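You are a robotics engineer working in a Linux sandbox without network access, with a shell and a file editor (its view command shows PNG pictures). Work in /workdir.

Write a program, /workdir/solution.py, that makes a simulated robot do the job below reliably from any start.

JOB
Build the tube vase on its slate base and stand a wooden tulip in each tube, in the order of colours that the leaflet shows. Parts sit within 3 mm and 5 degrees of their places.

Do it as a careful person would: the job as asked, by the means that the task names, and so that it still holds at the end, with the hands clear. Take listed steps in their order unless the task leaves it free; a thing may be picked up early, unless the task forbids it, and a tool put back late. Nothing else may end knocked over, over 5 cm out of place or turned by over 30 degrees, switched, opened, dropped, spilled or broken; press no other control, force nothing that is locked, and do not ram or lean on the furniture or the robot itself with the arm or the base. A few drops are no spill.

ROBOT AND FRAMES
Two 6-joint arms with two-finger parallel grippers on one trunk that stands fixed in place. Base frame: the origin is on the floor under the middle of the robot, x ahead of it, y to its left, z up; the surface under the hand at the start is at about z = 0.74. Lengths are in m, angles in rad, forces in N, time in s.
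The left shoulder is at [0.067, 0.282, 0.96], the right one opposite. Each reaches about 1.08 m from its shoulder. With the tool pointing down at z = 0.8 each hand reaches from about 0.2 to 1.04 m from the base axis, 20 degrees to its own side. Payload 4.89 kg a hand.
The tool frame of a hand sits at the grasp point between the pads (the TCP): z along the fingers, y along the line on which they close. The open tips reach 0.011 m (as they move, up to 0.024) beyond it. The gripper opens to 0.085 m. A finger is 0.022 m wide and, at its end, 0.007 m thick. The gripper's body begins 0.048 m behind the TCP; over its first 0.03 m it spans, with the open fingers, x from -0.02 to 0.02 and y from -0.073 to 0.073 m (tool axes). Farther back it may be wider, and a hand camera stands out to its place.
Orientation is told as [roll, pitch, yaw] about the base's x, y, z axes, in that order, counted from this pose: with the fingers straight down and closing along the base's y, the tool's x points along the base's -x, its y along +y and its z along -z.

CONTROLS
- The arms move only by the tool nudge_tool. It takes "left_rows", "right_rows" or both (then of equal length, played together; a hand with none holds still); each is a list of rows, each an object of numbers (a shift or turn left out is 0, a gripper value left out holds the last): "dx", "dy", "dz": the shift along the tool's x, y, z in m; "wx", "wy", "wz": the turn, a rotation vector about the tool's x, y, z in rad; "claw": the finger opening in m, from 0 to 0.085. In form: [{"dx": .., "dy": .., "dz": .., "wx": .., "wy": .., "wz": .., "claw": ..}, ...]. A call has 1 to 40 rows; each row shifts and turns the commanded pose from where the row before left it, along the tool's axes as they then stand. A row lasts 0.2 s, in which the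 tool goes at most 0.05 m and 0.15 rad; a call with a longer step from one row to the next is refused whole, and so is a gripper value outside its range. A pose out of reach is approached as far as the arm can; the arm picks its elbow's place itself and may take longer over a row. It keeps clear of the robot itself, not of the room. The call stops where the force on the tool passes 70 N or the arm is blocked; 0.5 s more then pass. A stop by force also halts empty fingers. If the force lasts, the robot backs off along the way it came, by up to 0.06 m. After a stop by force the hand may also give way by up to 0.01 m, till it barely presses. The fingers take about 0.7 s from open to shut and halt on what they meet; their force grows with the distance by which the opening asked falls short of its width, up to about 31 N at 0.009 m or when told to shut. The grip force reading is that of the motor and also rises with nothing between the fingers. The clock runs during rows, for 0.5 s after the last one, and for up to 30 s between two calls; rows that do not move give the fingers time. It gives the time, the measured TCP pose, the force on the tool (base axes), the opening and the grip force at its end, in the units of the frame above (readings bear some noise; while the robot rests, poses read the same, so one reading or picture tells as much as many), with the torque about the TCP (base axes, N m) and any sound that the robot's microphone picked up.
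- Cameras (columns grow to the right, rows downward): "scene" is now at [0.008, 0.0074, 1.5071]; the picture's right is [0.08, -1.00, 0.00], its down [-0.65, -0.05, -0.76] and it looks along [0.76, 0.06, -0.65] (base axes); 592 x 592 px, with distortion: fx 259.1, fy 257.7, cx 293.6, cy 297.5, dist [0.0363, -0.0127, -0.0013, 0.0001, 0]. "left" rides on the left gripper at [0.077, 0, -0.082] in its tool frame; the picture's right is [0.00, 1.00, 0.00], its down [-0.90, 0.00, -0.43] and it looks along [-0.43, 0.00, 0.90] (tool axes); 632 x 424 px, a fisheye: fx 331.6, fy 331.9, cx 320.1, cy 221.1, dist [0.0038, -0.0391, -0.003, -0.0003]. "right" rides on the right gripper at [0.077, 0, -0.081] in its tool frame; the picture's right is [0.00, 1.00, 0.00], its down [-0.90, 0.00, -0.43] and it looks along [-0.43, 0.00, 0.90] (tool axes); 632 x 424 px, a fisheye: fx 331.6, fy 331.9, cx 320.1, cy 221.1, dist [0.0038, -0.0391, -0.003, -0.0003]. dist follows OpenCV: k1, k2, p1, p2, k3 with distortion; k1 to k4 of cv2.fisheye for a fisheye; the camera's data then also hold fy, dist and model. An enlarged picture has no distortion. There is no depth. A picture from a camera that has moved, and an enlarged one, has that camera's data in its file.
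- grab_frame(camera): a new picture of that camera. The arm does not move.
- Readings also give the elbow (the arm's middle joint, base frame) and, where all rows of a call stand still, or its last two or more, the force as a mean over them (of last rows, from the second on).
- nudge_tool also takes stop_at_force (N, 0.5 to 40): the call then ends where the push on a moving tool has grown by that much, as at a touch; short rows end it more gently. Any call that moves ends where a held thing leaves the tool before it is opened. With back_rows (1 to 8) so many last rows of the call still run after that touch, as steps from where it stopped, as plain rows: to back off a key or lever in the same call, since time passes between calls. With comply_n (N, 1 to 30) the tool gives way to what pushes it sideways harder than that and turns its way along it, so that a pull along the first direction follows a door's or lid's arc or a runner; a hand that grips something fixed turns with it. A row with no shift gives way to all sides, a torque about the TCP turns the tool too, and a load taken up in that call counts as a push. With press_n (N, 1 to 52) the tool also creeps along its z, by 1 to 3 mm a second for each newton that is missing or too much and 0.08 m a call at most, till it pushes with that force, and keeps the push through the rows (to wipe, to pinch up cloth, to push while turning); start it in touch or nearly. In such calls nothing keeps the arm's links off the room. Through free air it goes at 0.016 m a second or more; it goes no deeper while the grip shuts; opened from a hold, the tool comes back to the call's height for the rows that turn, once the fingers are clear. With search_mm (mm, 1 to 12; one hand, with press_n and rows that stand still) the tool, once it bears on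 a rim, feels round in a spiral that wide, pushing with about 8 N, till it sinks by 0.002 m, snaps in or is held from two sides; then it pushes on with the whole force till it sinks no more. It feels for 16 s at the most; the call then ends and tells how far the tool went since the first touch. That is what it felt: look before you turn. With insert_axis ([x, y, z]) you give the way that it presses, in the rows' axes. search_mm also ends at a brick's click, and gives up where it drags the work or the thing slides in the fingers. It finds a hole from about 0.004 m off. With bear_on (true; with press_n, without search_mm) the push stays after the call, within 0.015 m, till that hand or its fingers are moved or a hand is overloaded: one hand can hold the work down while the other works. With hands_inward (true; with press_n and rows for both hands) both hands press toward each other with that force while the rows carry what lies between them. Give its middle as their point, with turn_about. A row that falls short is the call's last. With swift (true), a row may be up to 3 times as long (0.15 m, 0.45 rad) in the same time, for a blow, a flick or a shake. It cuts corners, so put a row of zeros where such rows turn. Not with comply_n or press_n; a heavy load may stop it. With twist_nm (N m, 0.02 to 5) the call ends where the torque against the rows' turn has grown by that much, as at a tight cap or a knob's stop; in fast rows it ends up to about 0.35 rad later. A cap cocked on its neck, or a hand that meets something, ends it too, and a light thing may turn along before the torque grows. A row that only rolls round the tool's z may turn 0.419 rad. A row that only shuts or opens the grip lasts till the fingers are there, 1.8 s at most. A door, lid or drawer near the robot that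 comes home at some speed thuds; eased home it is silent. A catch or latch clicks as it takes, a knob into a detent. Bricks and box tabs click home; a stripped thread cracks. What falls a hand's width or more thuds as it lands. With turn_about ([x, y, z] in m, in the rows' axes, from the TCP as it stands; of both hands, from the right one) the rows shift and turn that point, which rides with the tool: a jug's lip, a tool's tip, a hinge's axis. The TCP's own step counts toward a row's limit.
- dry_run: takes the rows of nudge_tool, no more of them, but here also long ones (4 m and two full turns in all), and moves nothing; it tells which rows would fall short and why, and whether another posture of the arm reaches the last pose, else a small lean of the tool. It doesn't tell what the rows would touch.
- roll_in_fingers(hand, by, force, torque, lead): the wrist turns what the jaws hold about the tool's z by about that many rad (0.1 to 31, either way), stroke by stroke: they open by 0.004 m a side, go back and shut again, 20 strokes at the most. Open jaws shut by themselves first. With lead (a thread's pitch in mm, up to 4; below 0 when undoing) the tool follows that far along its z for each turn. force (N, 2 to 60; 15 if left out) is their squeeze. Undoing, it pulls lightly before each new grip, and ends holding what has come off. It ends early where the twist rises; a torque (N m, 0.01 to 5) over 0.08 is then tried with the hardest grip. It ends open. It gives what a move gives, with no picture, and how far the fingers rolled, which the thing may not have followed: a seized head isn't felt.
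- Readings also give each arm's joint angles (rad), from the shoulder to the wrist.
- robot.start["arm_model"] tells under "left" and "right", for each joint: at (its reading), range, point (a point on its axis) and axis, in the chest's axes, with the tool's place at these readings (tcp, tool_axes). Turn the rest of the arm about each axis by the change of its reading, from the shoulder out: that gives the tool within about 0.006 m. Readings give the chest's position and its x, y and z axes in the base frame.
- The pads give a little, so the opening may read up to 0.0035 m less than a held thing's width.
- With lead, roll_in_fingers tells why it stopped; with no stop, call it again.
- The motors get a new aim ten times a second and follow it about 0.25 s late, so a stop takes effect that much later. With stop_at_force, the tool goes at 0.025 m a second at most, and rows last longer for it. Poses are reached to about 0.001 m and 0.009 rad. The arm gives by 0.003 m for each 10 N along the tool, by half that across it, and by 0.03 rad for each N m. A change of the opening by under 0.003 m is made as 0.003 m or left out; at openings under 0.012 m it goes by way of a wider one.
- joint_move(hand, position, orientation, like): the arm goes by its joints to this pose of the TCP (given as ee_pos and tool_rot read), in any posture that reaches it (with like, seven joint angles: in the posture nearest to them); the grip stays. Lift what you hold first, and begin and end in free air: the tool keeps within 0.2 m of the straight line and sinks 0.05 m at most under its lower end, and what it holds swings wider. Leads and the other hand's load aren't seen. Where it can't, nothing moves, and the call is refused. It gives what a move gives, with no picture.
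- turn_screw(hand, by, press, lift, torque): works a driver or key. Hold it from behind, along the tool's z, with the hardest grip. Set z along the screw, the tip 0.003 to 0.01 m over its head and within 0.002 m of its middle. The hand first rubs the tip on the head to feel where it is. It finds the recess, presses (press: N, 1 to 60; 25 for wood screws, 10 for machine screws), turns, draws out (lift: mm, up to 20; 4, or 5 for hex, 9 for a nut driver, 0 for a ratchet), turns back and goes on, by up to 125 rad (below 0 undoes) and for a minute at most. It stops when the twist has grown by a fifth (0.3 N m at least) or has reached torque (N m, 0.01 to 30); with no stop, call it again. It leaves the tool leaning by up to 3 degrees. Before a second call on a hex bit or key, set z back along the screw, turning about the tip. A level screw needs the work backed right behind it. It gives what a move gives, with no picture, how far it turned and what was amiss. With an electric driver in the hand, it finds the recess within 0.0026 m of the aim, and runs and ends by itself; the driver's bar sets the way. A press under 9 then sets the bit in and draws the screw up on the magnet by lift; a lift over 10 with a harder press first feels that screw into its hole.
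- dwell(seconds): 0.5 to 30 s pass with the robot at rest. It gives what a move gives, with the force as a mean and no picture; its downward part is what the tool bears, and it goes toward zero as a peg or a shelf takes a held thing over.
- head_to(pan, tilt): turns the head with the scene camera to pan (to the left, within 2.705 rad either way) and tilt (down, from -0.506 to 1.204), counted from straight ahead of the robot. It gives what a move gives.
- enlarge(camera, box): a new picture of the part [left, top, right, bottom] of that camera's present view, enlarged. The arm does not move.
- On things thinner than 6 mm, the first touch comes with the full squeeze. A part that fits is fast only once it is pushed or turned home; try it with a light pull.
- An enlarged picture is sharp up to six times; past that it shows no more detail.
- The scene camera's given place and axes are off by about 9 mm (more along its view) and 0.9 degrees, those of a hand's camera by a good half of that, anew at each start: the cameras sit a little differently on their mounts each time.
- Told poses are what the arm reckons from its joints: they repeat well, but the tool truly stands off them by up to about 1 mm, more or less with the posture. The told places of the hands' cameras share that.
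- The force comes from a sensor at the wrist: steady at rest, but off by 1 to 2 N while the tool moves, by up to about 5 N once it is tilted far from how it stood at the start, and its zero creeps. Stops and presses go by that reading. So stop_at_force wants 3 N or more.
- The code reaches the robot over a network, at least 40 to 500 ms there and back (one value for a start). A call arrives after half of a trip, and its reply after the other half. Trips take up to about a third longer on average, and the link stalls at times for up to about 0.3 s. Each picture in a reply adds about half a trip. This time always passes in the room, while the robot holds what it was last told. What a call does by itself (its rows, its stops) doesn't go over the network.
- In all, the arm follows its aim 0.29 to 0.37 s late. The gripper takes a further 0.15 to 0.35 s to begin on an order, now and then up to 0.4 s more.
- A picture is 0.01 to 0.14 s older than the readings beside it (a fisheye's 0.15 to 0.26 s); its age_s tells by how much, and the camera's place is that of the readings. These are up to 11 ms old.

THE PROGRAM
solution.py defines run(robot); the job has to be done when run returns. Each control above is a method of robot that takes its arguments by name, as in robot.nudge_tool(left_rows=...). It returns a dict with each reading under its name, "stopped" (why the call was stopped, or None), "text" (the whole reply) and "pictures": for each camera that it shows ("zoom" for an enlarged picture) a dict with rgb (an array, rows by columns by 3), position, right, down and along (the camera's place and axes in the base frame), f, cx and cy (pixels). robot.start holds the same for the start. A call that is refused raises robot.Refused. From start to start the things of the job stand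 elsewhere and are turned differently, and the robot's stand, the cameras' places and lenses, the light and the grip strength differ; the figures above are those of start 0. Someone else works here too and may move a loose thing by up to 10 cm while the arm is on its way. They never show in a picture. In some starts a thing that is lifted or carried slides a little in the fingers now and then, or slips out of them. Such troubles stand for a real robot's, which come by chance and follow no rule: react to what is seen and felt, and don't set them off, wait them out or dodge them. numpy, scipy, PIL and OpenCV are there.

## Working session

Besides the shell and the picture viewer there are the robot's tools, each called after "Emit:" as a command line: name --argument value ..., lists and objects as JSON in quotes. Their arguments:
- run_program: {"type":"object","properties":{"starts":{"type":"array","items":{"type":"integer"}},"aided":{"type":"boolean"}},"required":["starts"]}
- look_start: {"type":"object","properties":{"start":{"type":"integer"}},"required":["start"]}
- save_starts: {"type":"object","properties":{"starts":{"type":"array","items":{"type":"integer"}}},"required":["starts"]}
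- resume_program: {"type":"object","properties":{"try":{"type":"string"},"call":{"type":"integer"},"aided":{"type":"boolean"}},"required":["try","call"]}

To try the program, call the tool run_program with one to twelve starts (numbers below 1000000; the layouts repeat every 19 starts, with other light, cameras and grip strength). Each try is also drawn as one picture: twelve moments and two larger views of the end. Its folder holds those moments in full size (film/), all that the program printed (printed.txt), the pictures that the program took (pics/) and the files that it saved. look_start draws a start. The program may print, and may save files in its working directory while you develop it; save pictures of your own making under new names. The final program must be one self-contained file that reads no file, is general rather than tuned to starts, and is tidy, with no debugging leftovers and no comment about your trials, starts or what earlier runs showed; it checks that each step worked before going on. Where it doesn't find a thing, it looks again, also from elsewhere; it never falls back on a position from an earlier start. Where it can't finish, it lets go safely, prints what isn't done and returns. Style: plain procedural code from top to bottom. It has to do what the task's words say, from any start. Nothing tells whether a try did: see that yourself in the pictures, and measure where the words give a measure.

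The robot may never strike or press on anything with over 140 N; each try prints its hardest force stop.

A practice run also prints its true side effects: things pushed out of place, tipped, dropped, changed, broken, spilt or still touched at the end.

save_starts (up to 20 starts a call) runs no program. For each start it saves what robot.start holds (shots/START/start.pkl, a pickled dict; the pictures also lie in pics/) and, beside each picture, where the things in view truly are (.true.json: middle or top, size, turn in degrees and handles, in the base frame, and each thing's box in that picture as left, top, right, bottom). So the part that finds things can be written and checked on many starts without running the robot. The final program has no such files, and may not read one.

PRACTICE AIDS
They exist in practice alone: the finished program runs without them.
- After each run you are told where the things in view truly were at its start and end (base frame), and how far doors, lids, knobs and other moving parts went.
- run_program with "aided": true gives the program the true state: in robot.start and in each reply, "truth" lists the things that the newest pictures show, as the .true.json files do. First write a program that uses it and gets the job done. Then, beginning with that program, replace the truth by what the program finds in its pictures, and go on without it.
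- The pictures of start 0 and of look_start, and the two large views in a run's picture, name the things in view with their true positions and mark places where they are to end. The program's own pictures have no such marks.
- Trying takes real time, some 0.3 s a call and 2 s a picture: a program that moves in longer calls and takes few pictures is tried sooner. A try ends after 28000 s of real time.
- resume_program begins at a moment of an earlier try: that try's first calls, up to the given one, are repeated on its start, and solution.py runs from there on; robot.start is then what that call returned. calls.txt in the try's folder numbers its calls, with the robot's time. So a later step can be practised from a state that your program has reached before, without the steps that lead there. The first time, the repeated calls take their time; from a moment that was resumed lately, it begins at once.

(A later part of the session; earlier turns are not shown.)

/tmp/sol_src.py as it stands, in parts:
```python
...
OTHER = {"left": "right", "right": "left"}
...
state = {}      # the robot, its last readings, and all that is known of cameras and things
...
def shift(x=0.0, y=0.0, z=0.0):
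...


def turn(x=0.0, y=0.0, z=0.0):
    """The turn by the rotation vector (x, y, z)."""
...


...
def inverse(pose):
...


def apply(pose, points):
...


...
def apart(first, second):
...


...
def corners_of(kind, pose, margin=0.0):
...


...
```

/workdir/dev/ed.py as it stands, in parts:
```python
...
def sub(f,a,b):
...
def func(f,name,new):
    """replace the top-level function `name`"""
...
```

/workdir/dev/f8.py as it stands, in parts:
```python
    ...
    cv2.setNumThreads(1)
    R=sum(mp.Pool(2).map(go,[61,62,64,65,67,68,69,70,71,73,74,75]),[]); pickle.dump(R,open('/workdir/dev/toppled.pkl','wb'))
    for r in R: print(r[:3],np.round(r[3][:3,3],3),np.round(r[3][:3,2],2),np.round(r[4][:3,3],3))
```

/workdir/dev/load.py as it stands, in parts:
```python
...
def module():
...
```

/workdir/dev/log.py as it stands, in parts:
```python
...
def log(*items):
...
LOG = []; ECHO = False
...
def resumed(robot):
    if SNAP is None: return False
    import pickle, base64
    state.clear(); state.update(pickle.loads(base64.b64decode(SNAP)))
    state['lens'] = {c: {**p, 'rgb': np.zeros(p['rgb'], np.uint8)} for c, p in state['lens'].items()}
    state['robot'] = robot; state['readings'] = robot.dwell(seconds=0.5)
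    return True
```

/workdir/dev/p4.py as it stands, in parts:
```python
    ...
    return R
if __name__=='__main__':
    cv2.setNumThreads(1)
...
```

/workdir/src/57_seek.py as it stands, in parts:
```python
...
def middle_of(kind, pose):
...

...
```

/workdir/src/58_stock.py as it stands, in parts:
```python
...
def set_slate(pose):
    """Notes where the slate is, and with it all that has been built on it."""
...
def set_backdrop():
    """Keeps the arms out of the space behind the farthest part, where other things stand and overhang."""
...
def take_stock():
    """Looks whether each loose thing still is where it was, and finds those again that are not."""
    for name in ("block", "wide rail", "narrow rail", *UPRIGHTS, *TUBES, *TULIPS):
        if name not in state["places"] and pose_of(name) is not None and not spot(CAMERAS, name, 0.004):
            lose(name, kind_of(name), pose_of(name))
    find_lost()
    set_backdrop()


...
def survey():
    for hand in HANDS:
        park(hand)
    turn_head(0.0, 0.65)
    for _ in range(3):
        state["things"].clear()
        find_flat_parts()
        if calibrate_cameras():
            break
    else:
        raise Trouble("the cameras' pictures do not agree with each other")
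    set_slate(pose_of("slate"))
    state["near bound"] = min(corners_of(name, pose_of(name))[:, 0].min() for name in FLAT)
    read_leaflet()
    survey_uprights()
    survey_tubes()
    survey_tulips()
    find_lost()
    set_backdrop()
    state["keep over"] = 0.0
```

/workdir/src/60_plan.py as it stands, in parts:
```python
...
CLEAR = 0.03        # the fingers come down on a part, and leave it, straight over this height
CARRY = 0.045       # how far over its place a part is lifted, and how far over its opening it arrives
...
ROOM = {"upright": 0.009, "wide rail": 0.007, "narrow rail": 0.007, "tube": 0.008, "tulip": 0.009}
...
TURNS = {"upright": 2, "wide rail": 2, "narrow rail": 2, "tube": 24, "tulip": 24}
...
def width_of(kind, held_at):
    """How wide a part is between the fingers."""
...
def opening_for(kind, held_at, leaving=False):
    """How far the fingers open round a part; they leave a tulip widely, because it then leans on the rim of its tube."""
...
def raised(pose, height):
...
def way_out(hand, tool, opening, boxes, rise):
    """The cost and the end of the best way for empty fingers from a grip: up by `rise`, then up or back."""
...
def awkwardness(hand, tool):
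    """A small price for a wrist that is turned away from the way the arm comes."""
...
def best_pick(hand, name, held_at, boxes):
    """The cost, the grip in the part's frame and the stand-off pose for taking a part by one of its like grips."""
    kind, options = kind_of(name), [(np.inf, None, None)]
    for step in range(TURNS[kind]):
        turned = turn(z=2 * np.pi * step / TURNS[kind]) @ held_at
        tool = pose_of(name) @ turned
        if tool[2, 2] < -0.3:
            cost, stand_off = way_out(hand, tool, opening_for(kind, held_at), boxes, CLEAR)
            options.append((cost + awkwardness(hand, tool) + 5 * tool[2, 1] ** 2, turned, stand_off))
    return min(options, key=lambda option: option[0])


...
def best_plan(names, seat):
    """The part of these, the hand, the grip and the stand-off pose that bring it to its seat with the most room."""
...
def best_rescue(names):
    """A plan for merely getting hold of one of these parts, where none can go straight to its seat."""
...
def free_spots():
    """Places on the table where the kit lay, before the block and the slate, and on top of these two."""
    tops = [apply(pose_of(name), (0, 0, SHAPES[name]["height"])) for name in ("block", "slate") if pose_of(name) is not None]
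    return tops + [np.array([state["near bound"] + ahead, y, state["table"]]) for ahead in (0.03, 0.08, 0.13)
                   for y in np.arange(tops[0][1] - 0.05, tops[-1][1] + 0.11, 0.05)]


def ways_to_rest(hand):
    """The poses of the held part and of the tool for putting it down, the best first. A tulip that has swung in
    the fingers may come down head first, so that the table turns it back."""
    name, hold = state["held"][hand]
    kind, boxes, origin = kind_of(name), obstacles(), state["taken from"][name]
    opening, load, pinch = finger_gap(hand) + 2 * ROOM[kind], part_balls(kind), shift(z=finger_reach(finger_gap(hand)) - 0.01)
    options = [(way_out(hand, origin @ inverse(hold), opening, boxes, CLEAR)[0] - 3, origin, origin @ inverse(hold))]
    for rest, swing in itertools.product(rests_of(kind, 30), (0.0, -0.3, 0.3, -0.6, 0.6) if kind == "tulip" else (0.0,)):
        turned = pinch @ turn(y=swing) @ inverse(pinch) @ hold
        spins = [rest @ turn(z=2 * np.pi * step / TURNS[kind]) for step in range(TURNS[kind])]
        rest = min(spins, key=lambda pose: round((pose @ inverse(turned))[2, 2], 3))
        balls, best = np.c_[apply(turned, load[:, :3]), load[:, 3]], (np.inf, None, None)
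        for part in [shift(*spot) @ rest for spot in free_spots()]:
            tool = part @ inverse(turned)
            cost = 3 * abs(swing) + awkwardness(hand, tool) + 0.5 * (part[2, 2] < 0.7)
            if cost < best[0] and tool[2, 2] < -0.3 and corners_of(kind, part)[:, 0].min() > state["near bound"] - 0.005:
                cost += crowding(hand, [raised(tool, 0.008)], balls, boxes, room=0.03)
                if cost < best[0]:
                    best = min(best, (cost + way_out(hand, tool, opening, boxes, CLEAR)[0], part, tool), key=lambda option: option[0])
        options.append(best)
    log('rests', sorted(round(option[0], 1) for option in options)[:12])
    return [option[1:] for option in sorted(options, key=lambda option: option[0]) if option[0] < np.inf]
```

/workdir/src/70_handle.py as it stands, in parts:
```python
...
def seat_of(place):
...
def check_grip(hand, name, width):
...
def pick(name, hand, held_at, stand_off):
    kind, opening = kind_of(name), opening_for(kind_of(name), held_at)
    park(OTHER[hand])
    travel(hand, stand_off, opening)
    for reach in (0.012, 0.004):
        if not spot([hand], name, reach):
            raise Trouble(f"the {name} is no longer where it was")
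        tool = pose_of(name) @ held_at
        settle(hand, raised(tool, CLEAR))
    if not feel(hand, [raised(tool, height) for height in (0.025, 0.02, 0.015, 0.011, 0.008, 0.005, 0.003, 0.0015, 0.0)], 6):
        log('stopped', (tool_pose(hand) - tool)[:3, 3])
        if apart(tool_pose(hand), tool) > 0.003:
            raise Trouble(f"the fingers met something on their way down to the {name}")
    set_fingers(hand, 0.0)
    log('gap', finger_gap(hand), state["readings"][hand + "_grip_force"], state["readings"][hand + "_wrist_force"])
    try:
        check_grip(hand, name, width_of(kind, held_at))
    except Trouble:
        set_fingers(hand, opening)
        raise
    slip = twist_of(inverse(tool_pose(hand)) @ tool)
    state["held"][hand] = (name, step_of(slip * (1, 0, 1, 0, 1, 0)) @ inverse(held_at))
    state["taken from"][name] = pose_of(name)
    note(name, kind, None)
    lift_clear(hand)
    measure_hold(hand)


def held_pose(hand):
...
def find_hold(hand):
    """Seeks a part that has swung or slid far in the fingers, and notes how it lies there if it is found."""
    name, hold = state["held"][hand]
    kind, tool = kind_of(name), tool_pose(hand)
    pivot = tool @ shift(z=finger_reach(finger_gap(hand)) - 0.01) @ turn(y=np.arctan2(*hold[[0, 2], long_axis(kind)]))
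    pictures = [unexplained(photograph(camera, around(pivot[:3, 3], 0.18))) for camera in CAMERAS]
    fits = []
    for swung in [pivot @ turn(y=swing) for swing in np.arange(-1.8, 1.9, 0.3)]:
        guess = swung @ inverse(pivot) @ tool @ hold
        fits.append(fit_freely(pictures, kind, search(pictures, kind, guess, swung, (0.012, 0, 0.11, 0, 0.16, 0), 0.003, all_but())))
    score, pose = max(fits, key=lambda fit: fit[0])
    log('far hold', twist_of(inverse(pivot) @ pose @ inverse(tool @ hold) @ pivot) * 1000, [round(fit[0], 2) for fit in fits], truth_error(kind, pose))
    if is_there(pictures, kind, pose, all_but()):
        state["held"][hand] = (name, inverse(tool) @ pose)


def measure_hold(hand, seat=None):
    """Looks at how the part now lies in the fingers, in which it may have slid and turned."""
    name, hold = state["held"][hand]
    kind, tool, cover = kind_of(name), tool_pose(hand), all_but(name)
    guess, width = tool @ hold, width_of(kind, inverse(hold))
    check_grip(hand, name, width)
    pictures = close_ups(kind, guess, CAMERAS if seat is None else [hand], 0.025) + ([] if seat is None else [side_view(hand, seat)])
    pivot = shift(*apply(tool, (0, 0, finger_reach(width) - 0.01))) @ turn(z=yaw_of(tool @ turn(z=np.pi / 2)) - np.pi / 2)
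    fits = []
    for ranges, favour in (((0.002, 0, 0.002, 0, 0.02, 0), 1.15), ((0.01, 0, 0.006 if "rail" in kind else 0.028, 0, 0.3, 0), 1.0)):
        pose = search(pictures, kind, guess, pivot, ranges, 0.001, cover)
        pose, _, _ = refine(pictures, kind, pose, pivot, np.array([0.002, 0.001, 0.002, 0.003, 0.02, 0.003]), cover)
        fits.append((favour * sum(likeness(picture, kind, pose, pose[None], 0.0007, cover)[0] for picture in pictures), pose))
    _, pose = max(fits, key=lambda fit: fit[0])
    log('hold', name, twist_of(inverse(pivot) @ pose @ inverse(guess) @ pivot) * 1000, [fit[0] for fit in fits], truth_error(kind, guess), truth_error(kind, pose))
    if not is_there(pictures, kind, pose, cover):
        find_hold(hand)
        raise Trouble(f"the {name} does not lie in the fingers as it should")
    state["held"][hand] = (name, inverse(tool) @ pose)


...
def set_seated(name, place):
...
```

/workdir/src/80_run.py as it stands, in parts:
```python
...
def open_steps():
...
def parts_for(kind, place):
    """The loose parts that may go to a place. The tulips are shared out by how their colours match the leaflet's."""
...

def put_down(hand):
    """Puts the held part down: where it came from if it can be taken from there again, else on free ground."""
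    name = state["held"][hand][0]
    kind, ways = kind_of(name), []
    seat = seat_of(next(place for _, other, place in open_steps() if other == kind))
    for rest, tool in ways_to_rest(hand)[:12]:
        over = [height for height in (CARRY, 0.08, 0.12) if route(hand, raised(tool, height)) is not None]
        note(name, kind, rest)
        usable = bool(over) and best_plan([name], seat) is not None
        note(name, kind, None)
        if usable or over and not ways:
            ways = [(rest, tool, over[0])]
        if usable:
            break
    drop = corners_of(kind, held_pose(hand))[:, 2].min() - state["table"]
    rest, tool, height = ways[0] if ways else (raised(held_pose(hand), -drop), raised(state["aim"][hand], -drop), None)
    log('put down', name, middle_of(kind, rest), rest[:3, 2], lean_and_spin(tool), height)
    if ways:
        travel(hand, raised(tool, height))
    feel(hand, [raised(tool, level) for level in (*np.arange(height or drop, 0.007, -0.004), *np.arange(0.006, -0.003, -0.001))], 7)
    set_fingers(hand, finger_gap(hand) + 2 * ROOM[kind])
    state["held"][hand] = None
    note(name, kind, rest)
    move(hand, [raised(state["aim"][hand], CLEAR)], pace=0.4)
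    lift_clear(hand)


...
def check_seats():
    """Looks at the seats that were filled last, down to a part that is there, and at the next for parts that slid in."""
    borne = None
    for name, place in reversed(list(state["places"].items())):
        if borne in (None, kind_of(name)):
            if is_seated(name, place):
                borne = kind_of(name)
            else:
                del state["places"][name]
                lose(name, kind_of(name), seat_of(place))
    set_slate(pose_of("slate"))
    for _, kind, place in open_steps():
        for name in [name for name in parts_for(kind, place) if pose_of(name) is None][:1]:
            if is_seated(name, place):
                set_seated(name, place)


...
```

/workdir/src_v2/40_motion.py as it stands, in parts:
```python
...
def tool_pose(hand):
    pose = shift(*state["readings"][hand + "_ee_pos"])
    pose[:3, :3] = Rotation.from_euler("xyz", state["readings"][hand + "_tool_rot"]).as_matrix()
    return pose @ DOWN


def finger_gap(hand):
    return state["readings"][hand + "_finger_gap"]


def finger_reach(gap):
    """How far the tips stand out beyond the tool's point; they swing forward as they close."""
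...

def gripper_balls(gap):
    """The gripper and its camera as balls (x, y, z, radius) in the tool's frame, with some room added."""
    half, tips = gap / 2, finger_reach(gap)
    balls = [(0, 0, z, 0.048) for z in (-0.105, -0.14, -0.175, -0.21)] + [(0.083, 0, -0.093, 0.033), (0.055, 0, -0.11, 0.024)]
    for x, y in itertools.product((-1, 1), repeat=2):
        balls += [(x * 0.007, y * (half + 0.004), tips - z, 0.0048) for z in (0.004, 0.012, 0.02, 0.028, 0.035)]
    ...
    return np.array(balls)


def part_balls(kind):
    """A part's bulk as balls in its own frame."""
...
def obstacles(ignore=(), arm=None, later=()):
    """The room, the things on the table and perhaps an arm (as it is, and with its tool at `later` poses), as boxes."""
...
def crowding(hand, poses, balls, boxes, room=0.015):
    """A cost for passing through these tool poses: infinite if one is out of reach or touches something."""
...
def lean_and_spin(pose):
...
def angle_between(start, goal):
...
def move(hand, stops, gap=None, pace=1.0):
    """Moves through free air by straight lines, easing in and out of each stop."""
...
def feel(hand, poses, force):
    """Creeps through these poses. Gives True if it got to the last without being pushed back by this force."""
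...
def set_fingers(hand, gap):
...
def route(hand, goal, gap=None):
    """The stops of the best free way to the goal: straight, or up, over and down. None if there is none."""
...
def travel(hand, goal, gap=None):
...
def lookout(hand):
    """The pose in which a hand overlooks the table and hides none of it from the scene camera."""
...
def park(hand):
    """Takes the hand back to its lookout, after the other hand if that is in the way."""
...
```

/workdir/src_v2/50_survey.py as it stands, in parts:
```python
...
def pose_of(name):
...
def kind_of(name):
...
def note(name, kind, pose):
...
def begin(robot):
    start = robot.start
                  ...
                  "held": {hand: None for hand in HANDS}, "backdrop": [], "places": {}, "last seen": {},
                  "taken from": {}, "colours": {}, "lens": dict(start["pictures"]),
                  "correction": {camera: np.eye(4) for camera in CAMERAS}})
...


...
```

```bash
cd /workdir/dev && cat > /tmp/e.py <<'P'
from ed import *
func('57_seek.py','rests_of','''
def rests_of(kind, every=None):
    """The ways in which a part can rest on a level top, with its middle over the origin: all that look
    different, or else one for every so many degrees."""
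    standing, fallen = np.eye(4), turn(x=np.pi / 2)
    ways = {"upright": ((standing, 180, 8), (fallen, 360, 5)), "tube": ((standing, 1, 1), (fallen, 180, 5)),
            "tulip": ((turn(x=1.515), 360, 3),)}.get(kind, ((standing, 180, 2.5),))
    return [turn(z=np.radians(yaw - 90)) @ shift(*-middle_of(kind, axes)[:2], -corners_of(kind, axes)[:, 2].min()) @ axes
            for axes, span, step in ways for yaw in (np.arange(0, 360, every) if every else np.arange(0, span, step))]
''')
sub('58_stock.py','for name in ("block", "wide rail"','for name in ("wide rail"')
sub('50_survey.py','"taken from": {}, ','"taken from": {}, "tried": [], ')
sub('60_plan.py','''            options.append((cost + awkwardness(hand, tool) + 5 * tool[2, 1] ** 2, turned, stand_off))''','''            cost += sum(apart(tool, tried) < 0.012 and angle_between(tool, tried) < 0.2 for tried in state["tried"])
            options.append((cost + awkwardness(hand, tool) + 5 * tool[2, 1] ** 2, turned, stand_off))''')
sub('60_plan.py','''    """The cost, the grip in the part's frame and the stand-off pose for taking a part by one of its like grips."""''','''    """The cost, the grip in the part's frame and the stand-off pose for taking a part by one of its like grips.
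    A grip that has been tried before costs more."""''')
sub('60_plan.py','''for name in ("block", "slate") if pose_of(name) is not None]''','''for name in ("block", "slate")]''')
sub('60_plan.py','tops[-1][1]','tops[1][1]')
func('60_plan.py','ways_to_rest','''
def ways_to_rest(hand):
    """The part's pose, the tool's and the stand-off pose for putting the held part down, the best first.
    A tulip that has swung in the fingers may come down head first, so that the table turns it back."""
    name, hold = state["held"][hand]
    kind, boxes, origin = kind_of(name), obstacles(), state["taken from"][name]
    opening, load, pinch = finger_gap(hand) + 2 * ROOM[kind], part_balls(kind), pinch_of(hand)
    cost, stand_off = way_out(hand, origin @ inverse(hold), opening, boxes, CLEAR)
    options = [(cost - 3, origin, origin @ inverse(hold), stand_off)]
    for rest, swing in itertools.product(rests_of(kind, 30), (0.0, -0.3, 0.3, -0.6, 0.6) if kind == "tulip" else (0.0,)):
        turned = pinch @ turn(y=swing) @ inverse(pinch) @ hold
        spins = [rest @ turn(z=2 * np.pi * step / TURNS[kind]) for step in range(TURNS[kind])]
        rest = min(spins, key=lambda pose: round((pose @ inverse(turned))[2, 2], 3))
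        balls, best = np.c_[apply(turned, load[:, :3]), load[:, 3]], (np.inf,)
        for part in [shift(*place) @ rest for place in free_spots()]:
            tool = part @ inverse(turned)
            cost = 3 * abs(swing) + awkwardness(hand, tool) + 0.5 * (part[2, 2] < 0.7)
            if tool[2, 2] < -0.3 and corners_of(kind, part)[:, 0].min() > state["near bound"] - 0.005:
                cost += crowding(hand, [raised(tool, 0.008)], balls, boxes, room=0.03)
                if cost < best[0]:
                    leaving, stand_off = way_out(hand, tool, opening, boxes, CLEAR)
                    best = min(best, (cost + leaving, part, tool, stand_off), key=lambda option: option[0])
        options.append(best)
    log('rests', sorted(round(option[0], 1) for option in options)[:12])
    return [option[1:] for option in sorted(options, key=lambda option: option[0]) if option[0] < np.inf]
''')
sub('40_motion.py','''def gripper_balls(gap):''','''def pinch_of(hand):
    """The middle of where the pads bear on a part, in the tool's frame."""
    return shift(z=finger_reach(finger_gap(hand)) - 0.01)


def gripper_balls(gap):''')
sub('70_handle.py','tool @ shift(z=finger_reach(finger_gap(hand)) - 0.01) @ turn','tool @ pinch_of(hand) @ turn')
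sub('70_handle.py','''    guess, width = tool @ hold, width_of(kind, inverse(hold))
    check_grip(hand, name, width)
''','''    guess = tool @ hold
    check_grip(hand, name, width_of(kind, inverse(hold)))
''')
sub('70_handle.py','shift(*apply(tool, (0, 0, finger_reach(width) - 0.01))) @','shift(*(tool @ pinch_of(hand))[:3, 3]) @')
sub('70_handle.py','''    park(OTHER[hand])
    travel(hand, stand_off, opening)''','''    state["tried"].append(pose_of(name) @ held_at)
    park(OTHER[hand])
    travel(hand, stand_off, opening)''')
func('80_run.py','put_down','''
def put_down(hand):
    """Puts the held part where it came from or on free ground, so that it can be taken again; at worst, straight down."""
    name, start = state["held"][hand][0], state["aim"][hand]
    kind, drop = kind_of(name), corners_of(kind_of(name), held_pose(hand))[:, 2].min() - state["table"]
    seat = seat_of(next(place for _, other, place in open_steps() if other == kind))
    ways = [(2, raised(held_pose(hand), -drop), raised(start, -drop), start, drop)]
    for rest, tool, stand_off in ways_to_rest(hand)[:12]:
        height = next((height for height in (CARRY, 0.08, 0.12) if route(hand, raised(tool, height))), None)
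        if height is not None:
            note(name, kind, rest)
            ways.append((best_plan([name], seat) is None, rest, tool, stand_off, height))
            note(name, kind, None)
        if ways[-1][0] == 0:
            break
    worth, rest, tool, stand_off, height = min(ways, key=lambda way: way[0])
    log('put down', name, worth, middle_of(kind, rest), rest[:3, 2], lean_and_spin(tool), height)
    if worth < 2:
        travel(hand, raised(tool, height))
    feel(hand, [raised(tool, level) for level in (*np.arange(height, 0.007, -0.004), *np.arange(0.006, -0.003, -0.001))], 7)
    log('put', (tool_pose(hand) - tool)[:3, 3] * 1000, state["readings"][hand + "_wrist_force"])
    set_fingers(hand, finger_gap(hand) + 2 * ROOM[kind])
    state["held"][hand] = None
    note(name, kind, rest)
    move(hand, [raised(state["aim"][hand], CLEAR), stand_off], pace=0.4)
''')
sub('80_run.py','''        for name in [name for name in parts_for(kind, place) if pose_of(name) is None][:1]:''','''        for name in [name for name in parts_for(kind, place) if pose_of(name) is None or apart(pose_of(name), seat_of(place)) < 0.02][:1]:''')
s=open('log.py').read()
s=s.replace("    state['robot'] = robot;","    state.setdefault('tried', []); state.setdefault('near bound', 0.55)\n    state['robot'] = robot;")
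open('log.py','w').write(s)
P
PYTHONPATH=. python /tmp/e.py
cat > f9.py <<'P'
# plans for toppled things, with staging
from load import *
import multiprocessing as mp, time
from why import why
R=pickle.load(open('/workdir/dev/toppled.pkl','rb'))
def prepare(m,r):
    k,name,kind,pose,was,st=r; m.state.update(pickle.loads(pickle.dumps(st)))
    m.state.update({'tried':[],'taken from':{},'near bound':min(m.corners_of(n,m.pose_of(n))[:,0].min() for n in m.FLAT)})
    m.note(name,kind,pose); m.state['places']={}
    for title,kd,place in m.STEPS:
        if kd==kind: break
        n=[n for n in m.state['things'] if m.kind_of(n)==kd and n not in m.state['places']][0]; m.state['places'][n]=place
    m.set_slate(m.pose_of('slate')); m.set_backdrop()
    return [s for s in m.STEPS if s[1]==kind]
def teleport(m,hand,pose,gap):
    m.state['aim'][hand]=pose; r=m.state.setdefault('readings',{})
    r[hand+'_ee_pos']=pose[:3,3]; r[hand+'_tool_rot']=m.Rotation.from_matrix((pose@m.inverse(m.DOWN))[:3,:3]).as_euler('xyz'); r[hand+'_finger_gap']=gap; r[hand+'_wrist_force']=0
def go(i):
    m=module(); m.ECHO=False; k,name,kind,pose,was,st=R[i]; todo=prepare(m,R[i]); res=[]; t0=time.time()
    if kind!='tulip':
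      for (title,kd,place),n in zip(todo,[n for n in m.state['things'] if m.kind_of(n)==kind and n!=name]):
        if m.best_plan([name],m.seat_of(place)) is None: m.set_seated(n,place)
    place=m.open_steps()[0][2]
    for h in m.HANDS: teleport(m,h,m.lookout(h),0.085)
    p=m.best_plan([name],m.seat_of(place)); res.append('NONE' if p is None else p[1][0]+'%.1f'%float(m.LOG[-1].split()[2]))
    if p is None:
        p=m.best_rescue([name]); res.append('rescue NONE' if p is None else 'rescue '+p[1][0]+m.LOG[-1].split()[2])
        if p:
            n,h,held,so=p; res.append('route %s'%(m.route(h,so,m.opening_for(kind,held)) is not None))
            teleport(m,h,m.raised(pose@held,0.06),m.width_of(kind,held)); m.state['held'][h]=(name,m.inverse(held)); m.state['taken from'][name]=pose; m.note(name,kind,None)
            m.travel=m.feel=m.set_fingers=m.move=lambda *a,**k:None
            m.put_down(h); res+= [l[3:] for l in m.LOG if 'put down' in l]
    return f"{i} {k} {kind} {np.round(m.middle_of(kind,pose),3)} {np.round(pose[:3,2],2)} {res} {time.time()-t0:.0f}s"
if __name__=='__main__':
    cv2.setNumThreads(1)
    for l in mp.Pool(2).imap(go,[i for i in range(len(R)) if R[i][2] in sys.argv[1]]): print(l,flush=True)
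P
OMP_NUM_THREADS=1 timeout 570 python f9.py tube,upright,tulip
```

```text
0 61 tube [ 1.019 -0.382  0.752] [ 0.98 -0.21  0.  ] ['NONE', 'rescue r0.4383', 'route True', ' put down tube 2 False [0.6343 -0.0661 0.7515] [0.866 0.5 0] ([0.3 -0.5196 0] 0.5236) 0.045'] 5s
1 61 upright [ 0.672 -0.333  0.786] [-0.79  0.03 -0.62] ['NONE', 'rescue NONE'] 0s
2 61 tulip [0.72  0.404 0.774] [ 0.99 -0.1  -0.05] ['l0.9'] 0s
3 62 tube [ 0.635 -0.256  0.752] [-0.07  1.    0.  ] ['r0.8'] 3s
4 62 upright [ 0.719 -0.329  0.778] [0.03 1.   0.  ] ['r0.7'] 0s
5 62 tulip [0.713 0.419 0.773] [ 1.   -0.07 -0.05] ['l1.0'] 0s
6 64 tube [0.696 0.06  0.764] [0.85 0.53 0.  ] ['l0.8'] 3s
7 64 upright [ 0.828 -0.276  0.778] [0. 1. 0.] ['r0.9'] 0s
8 64 tulip [0.791 0.472 0.772] [ 1.   -0.   -0.03] ['l1.0'] 0s
9 65 tube [ 1.044 -0.171  0.754] [0.62 0.79 0.02] ['NONE', 'rescue r0.6343', 'route True', ' put down tube 1 False [0.6118 -0.0065 0.7523] [0.866 0.5 0] ([0.3 -0.5196 0] 0.5236) 0.045'] 5s
10 65 upright [ 0.646 -0.375  0.746] [-0.03 -1.    0.  ] ['NONE', 'rescue NONE'] 0s
11 65 tulip [0.721 0.457 0.753] [0.98 0.17 0.02] ['NONE', 'rescue NONE'] 1s
12 67 tube [ 0.949 -0.061  0.752] [1.   0.07 0.  ] ['NONE', 'rescue l2.682', 'route True', ' put down tube 2 False [0.642 0.034 0.7519] [-0.5 0.866 0] ([0.2598 0.15 0] -1.047) 0.045'] 6s
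13 67 upright [ 0.824 -0.256  0.778] [ 0.69 -0.72  0.  ] ['NONE', 'rescue r0.4541', 'route True', ' put down second upright False [0.7924 0.0113 0.7699] [0.5 0.866 0] ([0.2598 -0.15 0] 1.047) 0.045'] 1s
14 67 tulip [0.747 0.322 0.77 ] [1.   0.03 0.  ] ['l0.7'] 0s
15 68 tube [ 0.646 -0.275  0.752] [0.24 0.97 0.  ] ['NONE', 'rescue r0.5145', 'route True', ' put down tube 2 False [0.6584 -0.0666 0.7523] [0.866 0.5 0] ([0.15 -0.2598 0] 0.5236) 0.045'] 6s
16 68 upright [ 0.634 -0.306  0.768] [-0.82  0.47  0.33] ['l0.8'] 0s
17 68 tulip [0.72  0.413 0.774] [ 0.99  0.1  -0.05] ['l1.0'] 0s
18 69 tube [ 0.623 -0.333  0.752] [ 0.85 -0.53  0.  ] ['NONE', 'rescue r0.4136', 'route True', ' put down tube 2 False [0.6172 -0.1147 0.7524] [0.866 0.5 0] ([-0 0 0] 0.5236) 0.045'] 5s
19 69 upright [ 0.752 -0.196  0.778] [-0.03  1.    0.  ] ['r0.3'] 0s
20 70 tube [ 0.665 -0.241  0.752] [-0.64  0.77  0.  ] ['r1.0'] 3s
21 71 tube [ 1.004 -0.05   0.752] [0.81 0.59 0.  ] ['NONE', 'rescue r0.7868', 'route True', ' put down tube 2 False [0.605 -0.1146 0.7524] [0.866 0.5 0] ([0.15 -0.2598 0] 0.5236) 0.045'] 6s
22 71 upright [ 0.756 -0.211  0.778] [0.14 0.99 0.  ] ['r0.5'] 0s
23 71 tulip [0.684 0.419 0.774] [ 1.   -0.   -0.03] ['l1.0'] 0s
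24 73 tube [ 0.85  -0.441  0.752] [-0.85 -0.53  0.  ] ['r1.5'] 4s
25 73 upright [ 0.727 -0.203  0.778] [-0.03  1.    0.  ] ['r0.3'] 0s
26 75 tube [ 0.71  -0.546  0.771] [-0.56 -0.77  0.29] ['r0.7'] 4s
27 75 upright [ 0.662 -0.331  0.783] [-0.82  0.14 -0.56] ['NONE', 'rescue r0.04598', 'route True', ' put down second upright False [0.7838 0.0159 0.77] [-0.866 -0.5 0] ([0 -0 0] 0.5236) 0.045'] 1s
28 75 tulip [0.697 0.424 0.769] [ 1.   -0.03 -0.02] ['l1.1'] 0s
```

```bash
cd /workdir && ls && wc -l src/*.py && cat dev/build.sh && sh dev/build.sh && python -m py_compile solution.py && echo ok
```

```text
dev
mont.py
pics
runs
shots
solution.py
src
src_v1
src_v2
start0
v
    76 src/10_head.py
   105 src/20_shapes.py
   273 src/30_vision.py
   285 src/40_motion.py
   143 src/50_survey.py
   134 src/55_finders.py
   174 src/57_seek.py
   197 src/58_stock.py
   185 src/60_plan.py
   264 src/70_handle.py
   139 src/80_run.py
  1975 total
cd /workdir; cat src/*.py dev/log.py dev/rec.py > solution.py; python -c "import ast;ast.parse(open('/workdir/solution.py').read())"
ok
```

```bash
cd /workdir && cat src/10_head.py src/20_shapes.py
```

```text
"""Builds the tube vase on its slate base and stands a tulip in each tube.

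Poses are 4 x 4 matrices in the robot's base frame, lengths are in metres. Every part is
found by matching the edges of its shape to enlarged pictures; every move is checked against
the arm's reach and against the parts found so far.
"""
import itertools

import cv2
import numpy as np
from scipy.optimize import least_squares, linear_sum_assignment
from scipy.spatial.transform import Rotation

HANDS = ("left", "right")
CAMERAS = ("scene", *HANDS)
OTHER = {"left": "right", "right": "left"}
SIDE = {"left": 1.0, "right": -1.0}
DOWN = np.diag([-1.0, 1.0, -1.0, 1.0])      # the tool's axes with the fingers straight down

state = {}      # the robot, its last readings, and all that is known of cameras and things


class Trouble(Exception):
    """A step did not work; the text says what was seen or felt."""


# ---------------------------------------------------------------------------------------------
# Frames
# ---------------------------------------------------------------------------------------------

def shift(x=0.0, y=0.0, z=0.0):
    pose = np.eye(4)
    pose[:3, 3] = x, y, z
    return pose


def turn(x=0.0, y=0.0, z=0.0):
    """The turn by the rotation vector (x, y, z)."""
    pose = np.eye(4)
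    pose[:3, :3] = cv2.Rodrigues(np.array([x, y, z], float))[0]
    return pose


def step_of(twist):
    return shift(*twist[:3]) @ turn(*twist[3:])


def twist_of(pose):
    return np.r_[pose[:3, 3], Rotation.from_matrix(pose[:3, :3]).as_rotvec()]


def inverse(pose):
    return np.linalg.inv(pose)


def apply(pose, points):
    return np.asarray(points) @ pose[:3, :3].T + pose[:3, 3]


def unit(vectors):
    return vectors / (np.linalg.norm(vectors, axis=-1, keepdims=True) + 1e-12)


def yaw_of(pose):
    return np.arctan2(pose[1, 0], pose[0, 0])


def apart(first, second):
    return np.linalg.norm(first[:3, 3] - second[:3, 3])


def leaning(heading, lean, spin=0.0):
    """Tool axes that point `lean` off straight down toward `heading`, spun about the fingers."""
    return turn(z=heading) @ turn(y=-lean) @ turn(z=spin - heading) @ DOWN


# ---------------------------------------------------------------------------------------------
# The parts of the kit
#
# "edges" holds points on a part's edges with their directions. "boxes" holds its bulk, each as
# middle, half sizes and the radius by which it is rounded in plan. A round part has a "profile"
# of (radius, z) pairs, because its outline depends on where it is seen from.
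# ---------------------------------------------------------------------------------------------

HOLES = 0.048 * np.arange(2, -3, -1)        # along slate and rails, from left to right
SLOT = 0.134                                # from the middle to each slot
SLATE_HEIGHT, RAIL_HEIGHT, BLOCK_HEIGHT = 0.024, 0.012, 0.032
TENON, LOWER_STEP, UPPER_STEP, UPRIGHT_TOP = 0.013, 0.036, 0.096, 0.114
TUBE_RADIUS, BORE, TUBE_LENGTH, TUBE_FLOOR, SOCKET_DEPTH = 0.012, 0.01, 0.138, 0.003, 0.006
STEM_RADIUS, LEAF_FOOT, HEAD_RADIUS, HEAD_MIDDLE = 0.0035, 0.146, 0.0152, 0.224
HEAD = ((0.006, 0.2015), (0.0095, 0.204), (0.0122, 0.209), (0.0142, 0.216), (HEAD_RADIUS, HEAD_MIDDLE), (0.0145, 0.233), (0.013, 0.241))
LEAFLET_LEAN, STRIP, DOT_PITCH = 0.5, (0.151, 0.064), 0.014


def line(start, end, spacing=0.003, trim=0.002):
    start, end = np.array(start, float), np.array(end, float)
    length = np.linalg.norm(end - start)
    along = np.linspace(trim, length - trim, max(2, int(length / spacing)))
    direction = np.tile((end - start) / length, (len(along), 1))
    return np.hstack([start + along[:, None] * direction, direction])


def ring(x, y, z, radius, count=24):
    cos, sin = np.cos(np.arange(count) * 2 * np.pi / count), np.sin(np.arange(count) * 2 * np.pi / count)
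    return np.c_[x + radius * cos, y + radius * sin, np.full(count, z), -sin, cos, np.zeros(count)]


def oblong(x, y, z, width, length, spacing=0.003, trim=0.002):
    corners = [(x + a * width / 2, y + b * length / 2, z) for a, b in ((-1, -1), (1, -1), (1, 1), (-1, 1))]
    return np.vstack([line(corners[i - 1], corners[i], spacing, trim) for i in range(4)])


def plate_shape(width, length, height, marks):
    """A flat part, long along y, with its origin in the middle of its underside."""
    rims = [oblong(0, 0, z, width, length, 0.004, 0.004) for z in (0.0, height)]
    return {"edges": np.vstack(rims + marks), "height": height,
            "boxes": np.array([[0, 0, height / 2, width / 2, length / 2, height / 2, 0]])}


def pierced_shape(width, length, height, slot_width):
    holes = [ring(0, y, height, 0.013) for y in HOLES]
    slots = [oblong(0, y, height, slot_width + 0.0015, 0.0135) for y in (-SLOT, SLOT)]
    return plate_shape(width, length, height, holes + slots)


def upright_shape():
    """The stepped board, wide along x, with its origin in the middle of its lowest shoulder."""
    edges, boxes = [], []
    for half, low, high, cut in ((0.019, -TENON, 0.0, 0.003), (0.029, 0.0, LOWER_STEP, 0.0),
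                                 (0.019, LOWER_STEP, UPPER_STEP, 0.002), (0.010, UPPER_STEP, UPRIGHT_TOP, 0.003)):
        boxes.append([0, 0, (low + high) / 2, half, 0.006, (high - low) / 2, 0])
        bottom, top = (low + cut, high) if low < 0 else (low, high - cut)
        for x, y in itertools.product((-half, half), (-0.006, 0.006)):
            edges.append(line((x, y, bottom), (x, y, top), 0.002, 0.001))
    for inner, outer, z in ((0.0, 0.017, -TENON), (0.02, 0.029, 0.0), (0.02, 0.029, LOWER_STEP),
                            (0.011, 0.018, UPPER_STEP), (0.0, 0.0085, UPRIGHT_TOP)):
        half = 0.006 if 0 <= z <= LOWER_STEP else 0.005
        for side in (-1, 1):
            edges.append(line((side * outer, -half, z), (side * outer, half, z), 0.0015, 0.001))
            edges += [line((side * inner, y, z), (side * outer, y, z), 0.0015, 0.001) for y in (-half, half)]
    return {"edges": np.vstack(edges), "boxes": np.array(boxes)}


def on_leaflet(right, up):
    """A place on the printed sheet, in the frame of the leaflet's foot."""
    return np.array([up * np.sin(LEAFLET_LEAN), -right, up * np.cos(LEAFLET_LEAN)])


def leaflet_shape():
    """The sheet's rim, the grid of its eight panels, and the strip that shows the vase from above."""
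    ends = [((-0.21, up), (0.21, up)) for up in (0.0, 0.297)] + [((right, 0.0), (right, 0.297)) for right in (-0.21, 0.21)]
    ends += [((-0.2, up), (0.2, up)) for up in (0.139, 0.268)] + [((right, 0.008), (right, 0.268)) for right in (-0.1, 0.0, 0.1)]
    edges = [line(on_leaflet(*a), on_leaflet(*b), 0.008) for a, b in ends]
    strip = [on_leaflet(STRIP[0] + a * 0.0455, STRIP[1] + b * 0.013) for a, b in ((-1, -1), (1, -1), (1, 1), (-1, 1))]
    edges += [line(strip[i - 1], strip[i], 0.002) for i in range(4)]
    boxes = [[*on_leaflet(0, up) + (0.03, 0, 0), 0.042, 0.21, 0.019, 0] for up in np.arange(0.02, 0.29, 0.037)]
    return {"edges": np.vstack(edges), "boxes": np.array(boxes), "clear": True}


BLOCK_HOLES = [(0.041, y) for y in HOLES]
BLOCK_SLOTS = [(-0.032, 0.06), (-0.032, -0.02)]

SHAPES = {
    "slate": pierced_shape(0.09, 0.312, SLATE_HEIGHT, 0.04),
    "wide rail": pierced_shape(0.056, 0.308, RAIL_HEIGHT, 0.038),
    "narrow rail": pierced_shape(0.042, 0.308, RAIL_HEIGHT, 0.02),
    "block": plate_shape(0.136, 0.24, BLOCK_HEIGHT, [ring(x, y, BLOCK_HEIGHT, 0.013) for x, y in BLOCK_HOLES]),
    "upright": upright_shape(),
    "leaflet": leaflet_shape(),
    "tube": {"edges": np.vstack([ring(0, 0, z, radius, 36) for radius, z in
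                                 ((0.0113, 0.001), (BORE, TUBE_FLOOR), (BORE, TUBE_LENGTH), (TUBE_RADIUS, TUBE_LENGTH))]),
             "profile": [((TUBE_RADIUS, 0.003), (TUBE_RADIUS, TUBE_LENGTH), 0.005), ((BORE, 0.005), (BORE, TUBE_LENGTH), 0.012)],
             "boxes": np.array([[0, 0, TUBE_LENGTH / 2, 0, 0, TUBE_LENGTH / 2, TUBE_RADIUS]]), "clear": True},
    "tulip": {"edges": ring(0, 0, 0.0005, STEM_RADIUS - 0.0003, 16),
              "profile": [((STEM_RADIUS, 0.002), (STEM_RADIUS, 0.2), 0.004), *((low, high, 0.0012) for low, high in zip(HEAD, HEAD[1:]))],
              "boxes": np.array([[0, 0, 0.1, 0, 0, 0.1, STEM_RADIUS], [0, 0, 0.225, 0, 0, 0.024, 0.016]])},
    "rest": {"boxes": np.array([[0, 0, 0.004, 0.112, 0.127, 0.004, 0], [-0.076, 0, 0.016, 0.005, 0.127, 0.016, 0],
                                [0.098, 0, 0.011, 0.005, 0.127, 0.011, 0]])},
}
```

```bash
cd /workdir && cat src/80_run.py dev/log.py dev/rec.py
```

```text
# ---------------------------------------------------------------------------------------------
# The steps, and going on after one went wrong
# ---------------------------------------------------------------------------------------------

# The leaflet's steps: what they are called, the kind of part, and its place in the slate's frame.
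ORDINALS = ("first", "second", "third", "fourth", "fifth")
STEPS = ([(f"the {side} upright", "upright", shift(0, SIDE[side] * SLOT, SLATE_HEIGHT)) for side in HANDS]
         + [("the wide rail", "wide rail", shift(z=SLATE_HEIGHT + LOWER_STEP)),
            ("the narrow rail", "narrow rail", shift(z=SLATE_HEIGHT + UPPER_STEP))]
         + [(f"the {ordinal} tube from the left", "tube", shift(0, y, SLATE_HEIGHT - SOCKET_DEPTH))
            for ordinal, y in zip(ORDINALS, HOLES)]
         + [(f"the {ordinal} tulip from the right", "tulip", shift(0, y, SLATE_HEIGHT - SOCKET_DEPTH + TUBE_FLOOR))
            for ordinal, y in zip(ORDINALS, HOLES[::-1])])


def open_steps():
    return [step for step in STEPS if not any(np.allclose(step[2], place) for place in state["places"].values())]


def parts_for(kind, place):
    """The loose parts that may go to a place. The tulips are shared out by how their colours match the leaflet's."""
    names = [name for name in state["things"] if kind_of(name) == kind and name not in state["places"]]
    if kind != "tulip":
        return names
    tubes = [other[1, 3] for _, other_kind, other in open_steps() if other_kind == kind]
    dots = [state["wanted"][np.abs(HOLES - y).argmin()] for y in tubes]
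    unlike = [[np.sum((hue_of(dot) - hue_of(state["colours"][name])) ** 2) for name in names] for dot in dots]
    return [names[linear_sum_assignment(unlike)[1][tubes.index(place[1, 3])]]]


def put_down(hand):
    """Puts the held part where it came from or on free ground, so that it can be taken again; at worst, straight down."""
    name, start = state["held"][hand][0], state["aim"][hand]
    kind, drop = kind_of(name), corners_of(kind_of(name), held_pose(hand))[:, 2].min() - state["table"]
    seat = seat_of(next(place for _, other, place in open_steps() if other == kind))
    ways = [(2, raised(held_pose(hand), -drop), raised(start, -drop), start, drop)]
    for rest, tool, stand_off in ways_to_rest(hand)[:12]:
        height = next((height for height in (CARRY, 0.08, 0.12) if route(hand, raised(tool, height))), None)
        if height is not None:
            note(name, kind, rest)
            ways.append((best_plan([name], seat) is None, rest, tool, stand_off, height))
            note(name, kind, None)
        if ways[-1][0] == 0:
            break
    worth, rest, tool, stand_off, height = min(ways, key=lambda way: way[0])
    log('put down', name, worth, middle_of(kind, rest), rest[:3, 2], lean_and_spin(tool), height)
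    if worth < 2:
        travel(hand, raised(tool, height))
    feel(hand, [raised(tool, level) for level in (*np.arange(height, 0.007, -0.004), *np.arange(0.006, -0.003, -0.001))], 7)
    log('put', (tool_pose(hand) - tool)[:3, 3] * 1000, state["readings"][hand + "_wrist_force"])
    set_fingers(hand, finger_gap(hand) + 2 * ROOM[kind])
    state["held"][hand] = None
    note(name, kind, rest)
    move(hand, [raised(state["aim"][hand], CLEAR), stand_off], pace=0.4)


def clear_hands():
    """Lets things come to rest, notes what has left the fingers, puts down what has not, and parks both hands."""
    state["readings"] = state["robot"].dwell(seconds=1.5)
    for hand in HANDS:
        state["aim"][hand] = tool_pose(hand)
        if state["held"][hand]:
            set_fingers(hand, 0.0)
        if state["held"][hand] and finger_gap(hand) < 0.003:
            name = state["held"][hand][0]
            lose(name, kind_of(name), held_pose(hand))
            state["held"][hand] = None
        if finger_gap(hand) < 0.08:
            lift_clear(hand)
    for hand in sorted(HANDS, key=lambda hand: state["held"][hand] is not None):
        if state["held"][hand]:
            put_down(hand)
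        park(hand)


def check_seats():
    """Looks at the seats that were filled last, down to a part that is there, and at the next for parts that slid in."""
    borne = None
    for name, place in reversed(list(state["places"].items())):
        if borne in (None, kind_of(name)):
            if is_seated(name, place):
                borne = kind_of(name)
            else:
                del state["places"][name]
                lose(name, kind_of(name), seat_of(place))
    set_slate(pose_of("slate"))
    for _, kind, place in open_steps():
        for name in [name for name in parts_for(kind, place) if pose_of(name) is None or apart(pose_of(name), seat_of(place)) < 0.02][:1]:
            if is_seated(name, place):
                set_seated(name, place)


def add_part(kind, place):
    """Brings a part to its place, or first to where it can be taken better."""
    names = parts_for(kind, place)
    plan = best_plan(names, seat_of(place))
    if plan is not None:
        pick(*plan)
        return fit(plan[1], place)
    plan = best_rescue(names)
    if plan is None:
        raise Trouble(f"no hand can take a {kind} where it lies")
    pick(*plan)
    put_down(plan[1])


def build():
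    """Does the steps in their order. After trouble, and at the end, it looks how things stand."""
    unsure = False
    for _ in range(len(STEPS) + 16):
        try:
            if unsure or not open_steps():
                clear_hands()
                check_vase()
                check_seats()
                take_stock()
                unsure = False
                if not open_steps():
                    return
            snapshot()  # dev
            add_part(*open_steps()[0][1:])
        except Trouble as trouble:
            log('TROUBLE', str(trouble))
            print(f"Trouble: {trouble}.")
            unsure = True
    clear_hands()


def run(robot):
    try:
        if not resumed(robot):  # dev
            begin(robot)
            survey()
        set_slate(pose_of("slate"))  # dev
        build()
    except (Trouble, robot.Refused) as trouble:
        print(f"Stopped: {trouble}.")
    undone = [title for title, _, _ in open_steps()]
    print("Not done: " + ", ".join(undone) + "." if undone else "The vase is built and the tulips stand in the leaflet's order.")


def _fmt(v):
    if isinstance(v, str): return v
    if isinstance(v, (bool, np.bool_)) or v is None: return str(v)
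    try:
        a = np.asarray(v, float)
    except Exception:
        return '(' + ' '.join(_fmt(x) for x in v) + ')' if isinstance(v, (tuple, list)) else str(v)
    if a.ndim == 0: return '%.4g' % a
    return '[' + ' '.join(_fmt(x) for x in np.round(a, 4)) + ']'
def log(*items):
    LOG.append('#%s ' % state.get('call', 0) + ' '.join(_fmt(v) for v in items))
    if ECHO: print(LOG[-1])
LOG = []; ECHO = False

_TN = {'slate': ('slate base', 0.012), 'upright': ('oak upright', 0.0505), 'wide rail': ('wide rail', 0.006), 'narrow rail': ('narrow rail', 0.006), 'tube': ('glass tube', 0.069), 'tulip': ('wooden tulip', 0.1245), 'vase': ('slate base', 0.012), 'block': ('none', 0)}
def truth_error(kind, pose):
    n, h = _TN[kind]; c = apply(pose, (0, 0, h))
    ts = [t for t in state.get('truth') or [] if t['name'] == n]
    if not ts: return 'T?'
    t = min(ts, key=lambda t: np.linalg.norm(c - t['centre']))
    e = (c - t['centre']) * 1000
    return 'E(%.1f %.1f %.1f tilt %s)' % (*e, t['tilt'])

SNAP = None
def snapshot():
    import pickle
    keep = {k: v for k, v in state.items() if k not in ('robot', 'truth', 'readings')}
    keep['lens'] = {c: {**p, 'rgb': p['rgb'].shape} for c, p in state['lens'].items()}
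    if not ECHO: pickle.dump(keep, open('snap_%d.pkl' % state.get('call', 0), 'wb'))
    log('snapshot')
def resumed(robot):
    if SNAP is None: return False
    import pickle, base64
    state.clear(); state.update(pickle.loads(base64.b64decode(SNAP)))
    state['lens'] = {c: {**p, 'rgb': np.zeros(p['rgb'], np.uint8)} for c, p in state['lens'].items()}
    state.setdefault('tried', []); state.setdefault('near bound', 0.55)
    state['robot'] = robot; state['readings'] = robot.dwell(seconds=0.5)
    return True


# ---- development recorder ----
import pickle, time, traceback
_inner_run = run
class _Recorder:
    def __init__(self, robot):
        self._r = robot; self.start = robot.start; self.Refused = robot.Refused
        self.log = [('start', None, self._slim(robot.start))]
    def _slim(self, r):
        r = dict(r)
        r['pictures'] = {k: {a: (cv2.imencode('.png', b, [16, 1])[1] if a == 'rgb' else b) for a, b in v.items()} for k, v in r.get('pictures', {}).items()}
        return r
    def __getattr__(self, name):
        def call(**kw):
            r = getattr(self._r, name)(**kw)
            self.log.append((name, kw, self._slim(r)))
            n = len(self.log) - 1
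            if r.get('truth'): state['truth'] = r['truth']
            extra = [l for l in r['text'].split('\n') if name in ('nudge_tool', 'dwell') and not l.startswith(('time_s', 'left_', 'right_', 'chest', 'head pan', 'stops so', 'left joints', 'right joints'))]
            extra = [l.replace('the force on the tool changed by as much as was asked; the commanded pose now lies on the row\'s line, as far along as the tool got', 'force') for l in extra]
            if extra: LOG.append('   #%d t=%.0f ' % (n, r.get('time_s', 0)) + ' | '.join(extra)[:400])
            state['call'] = n
            return r
        return call
def run(robot):
    rec = _Recorder(robot)
    try:
        _inner_run(rec)
    except Exception:
        LOG.append(traceback.format_exc()); print('CRASH', traceback.format_exc().strip().split('\n')[-1])
    open('log.txt', 'w').write('\n'.join(LOG) + '\n')
    pickle.dump({k: state.get(k) for k in ('correction', 'things', 'table', 'mount', 'places', 'held', 'backdrop', 'left bound', 'keep over', 'colours', 'wanted')}, open('state.pkl', 'wb'))
    pickle.dump(rec.log, open('rec.pkl', 'wb'))
```

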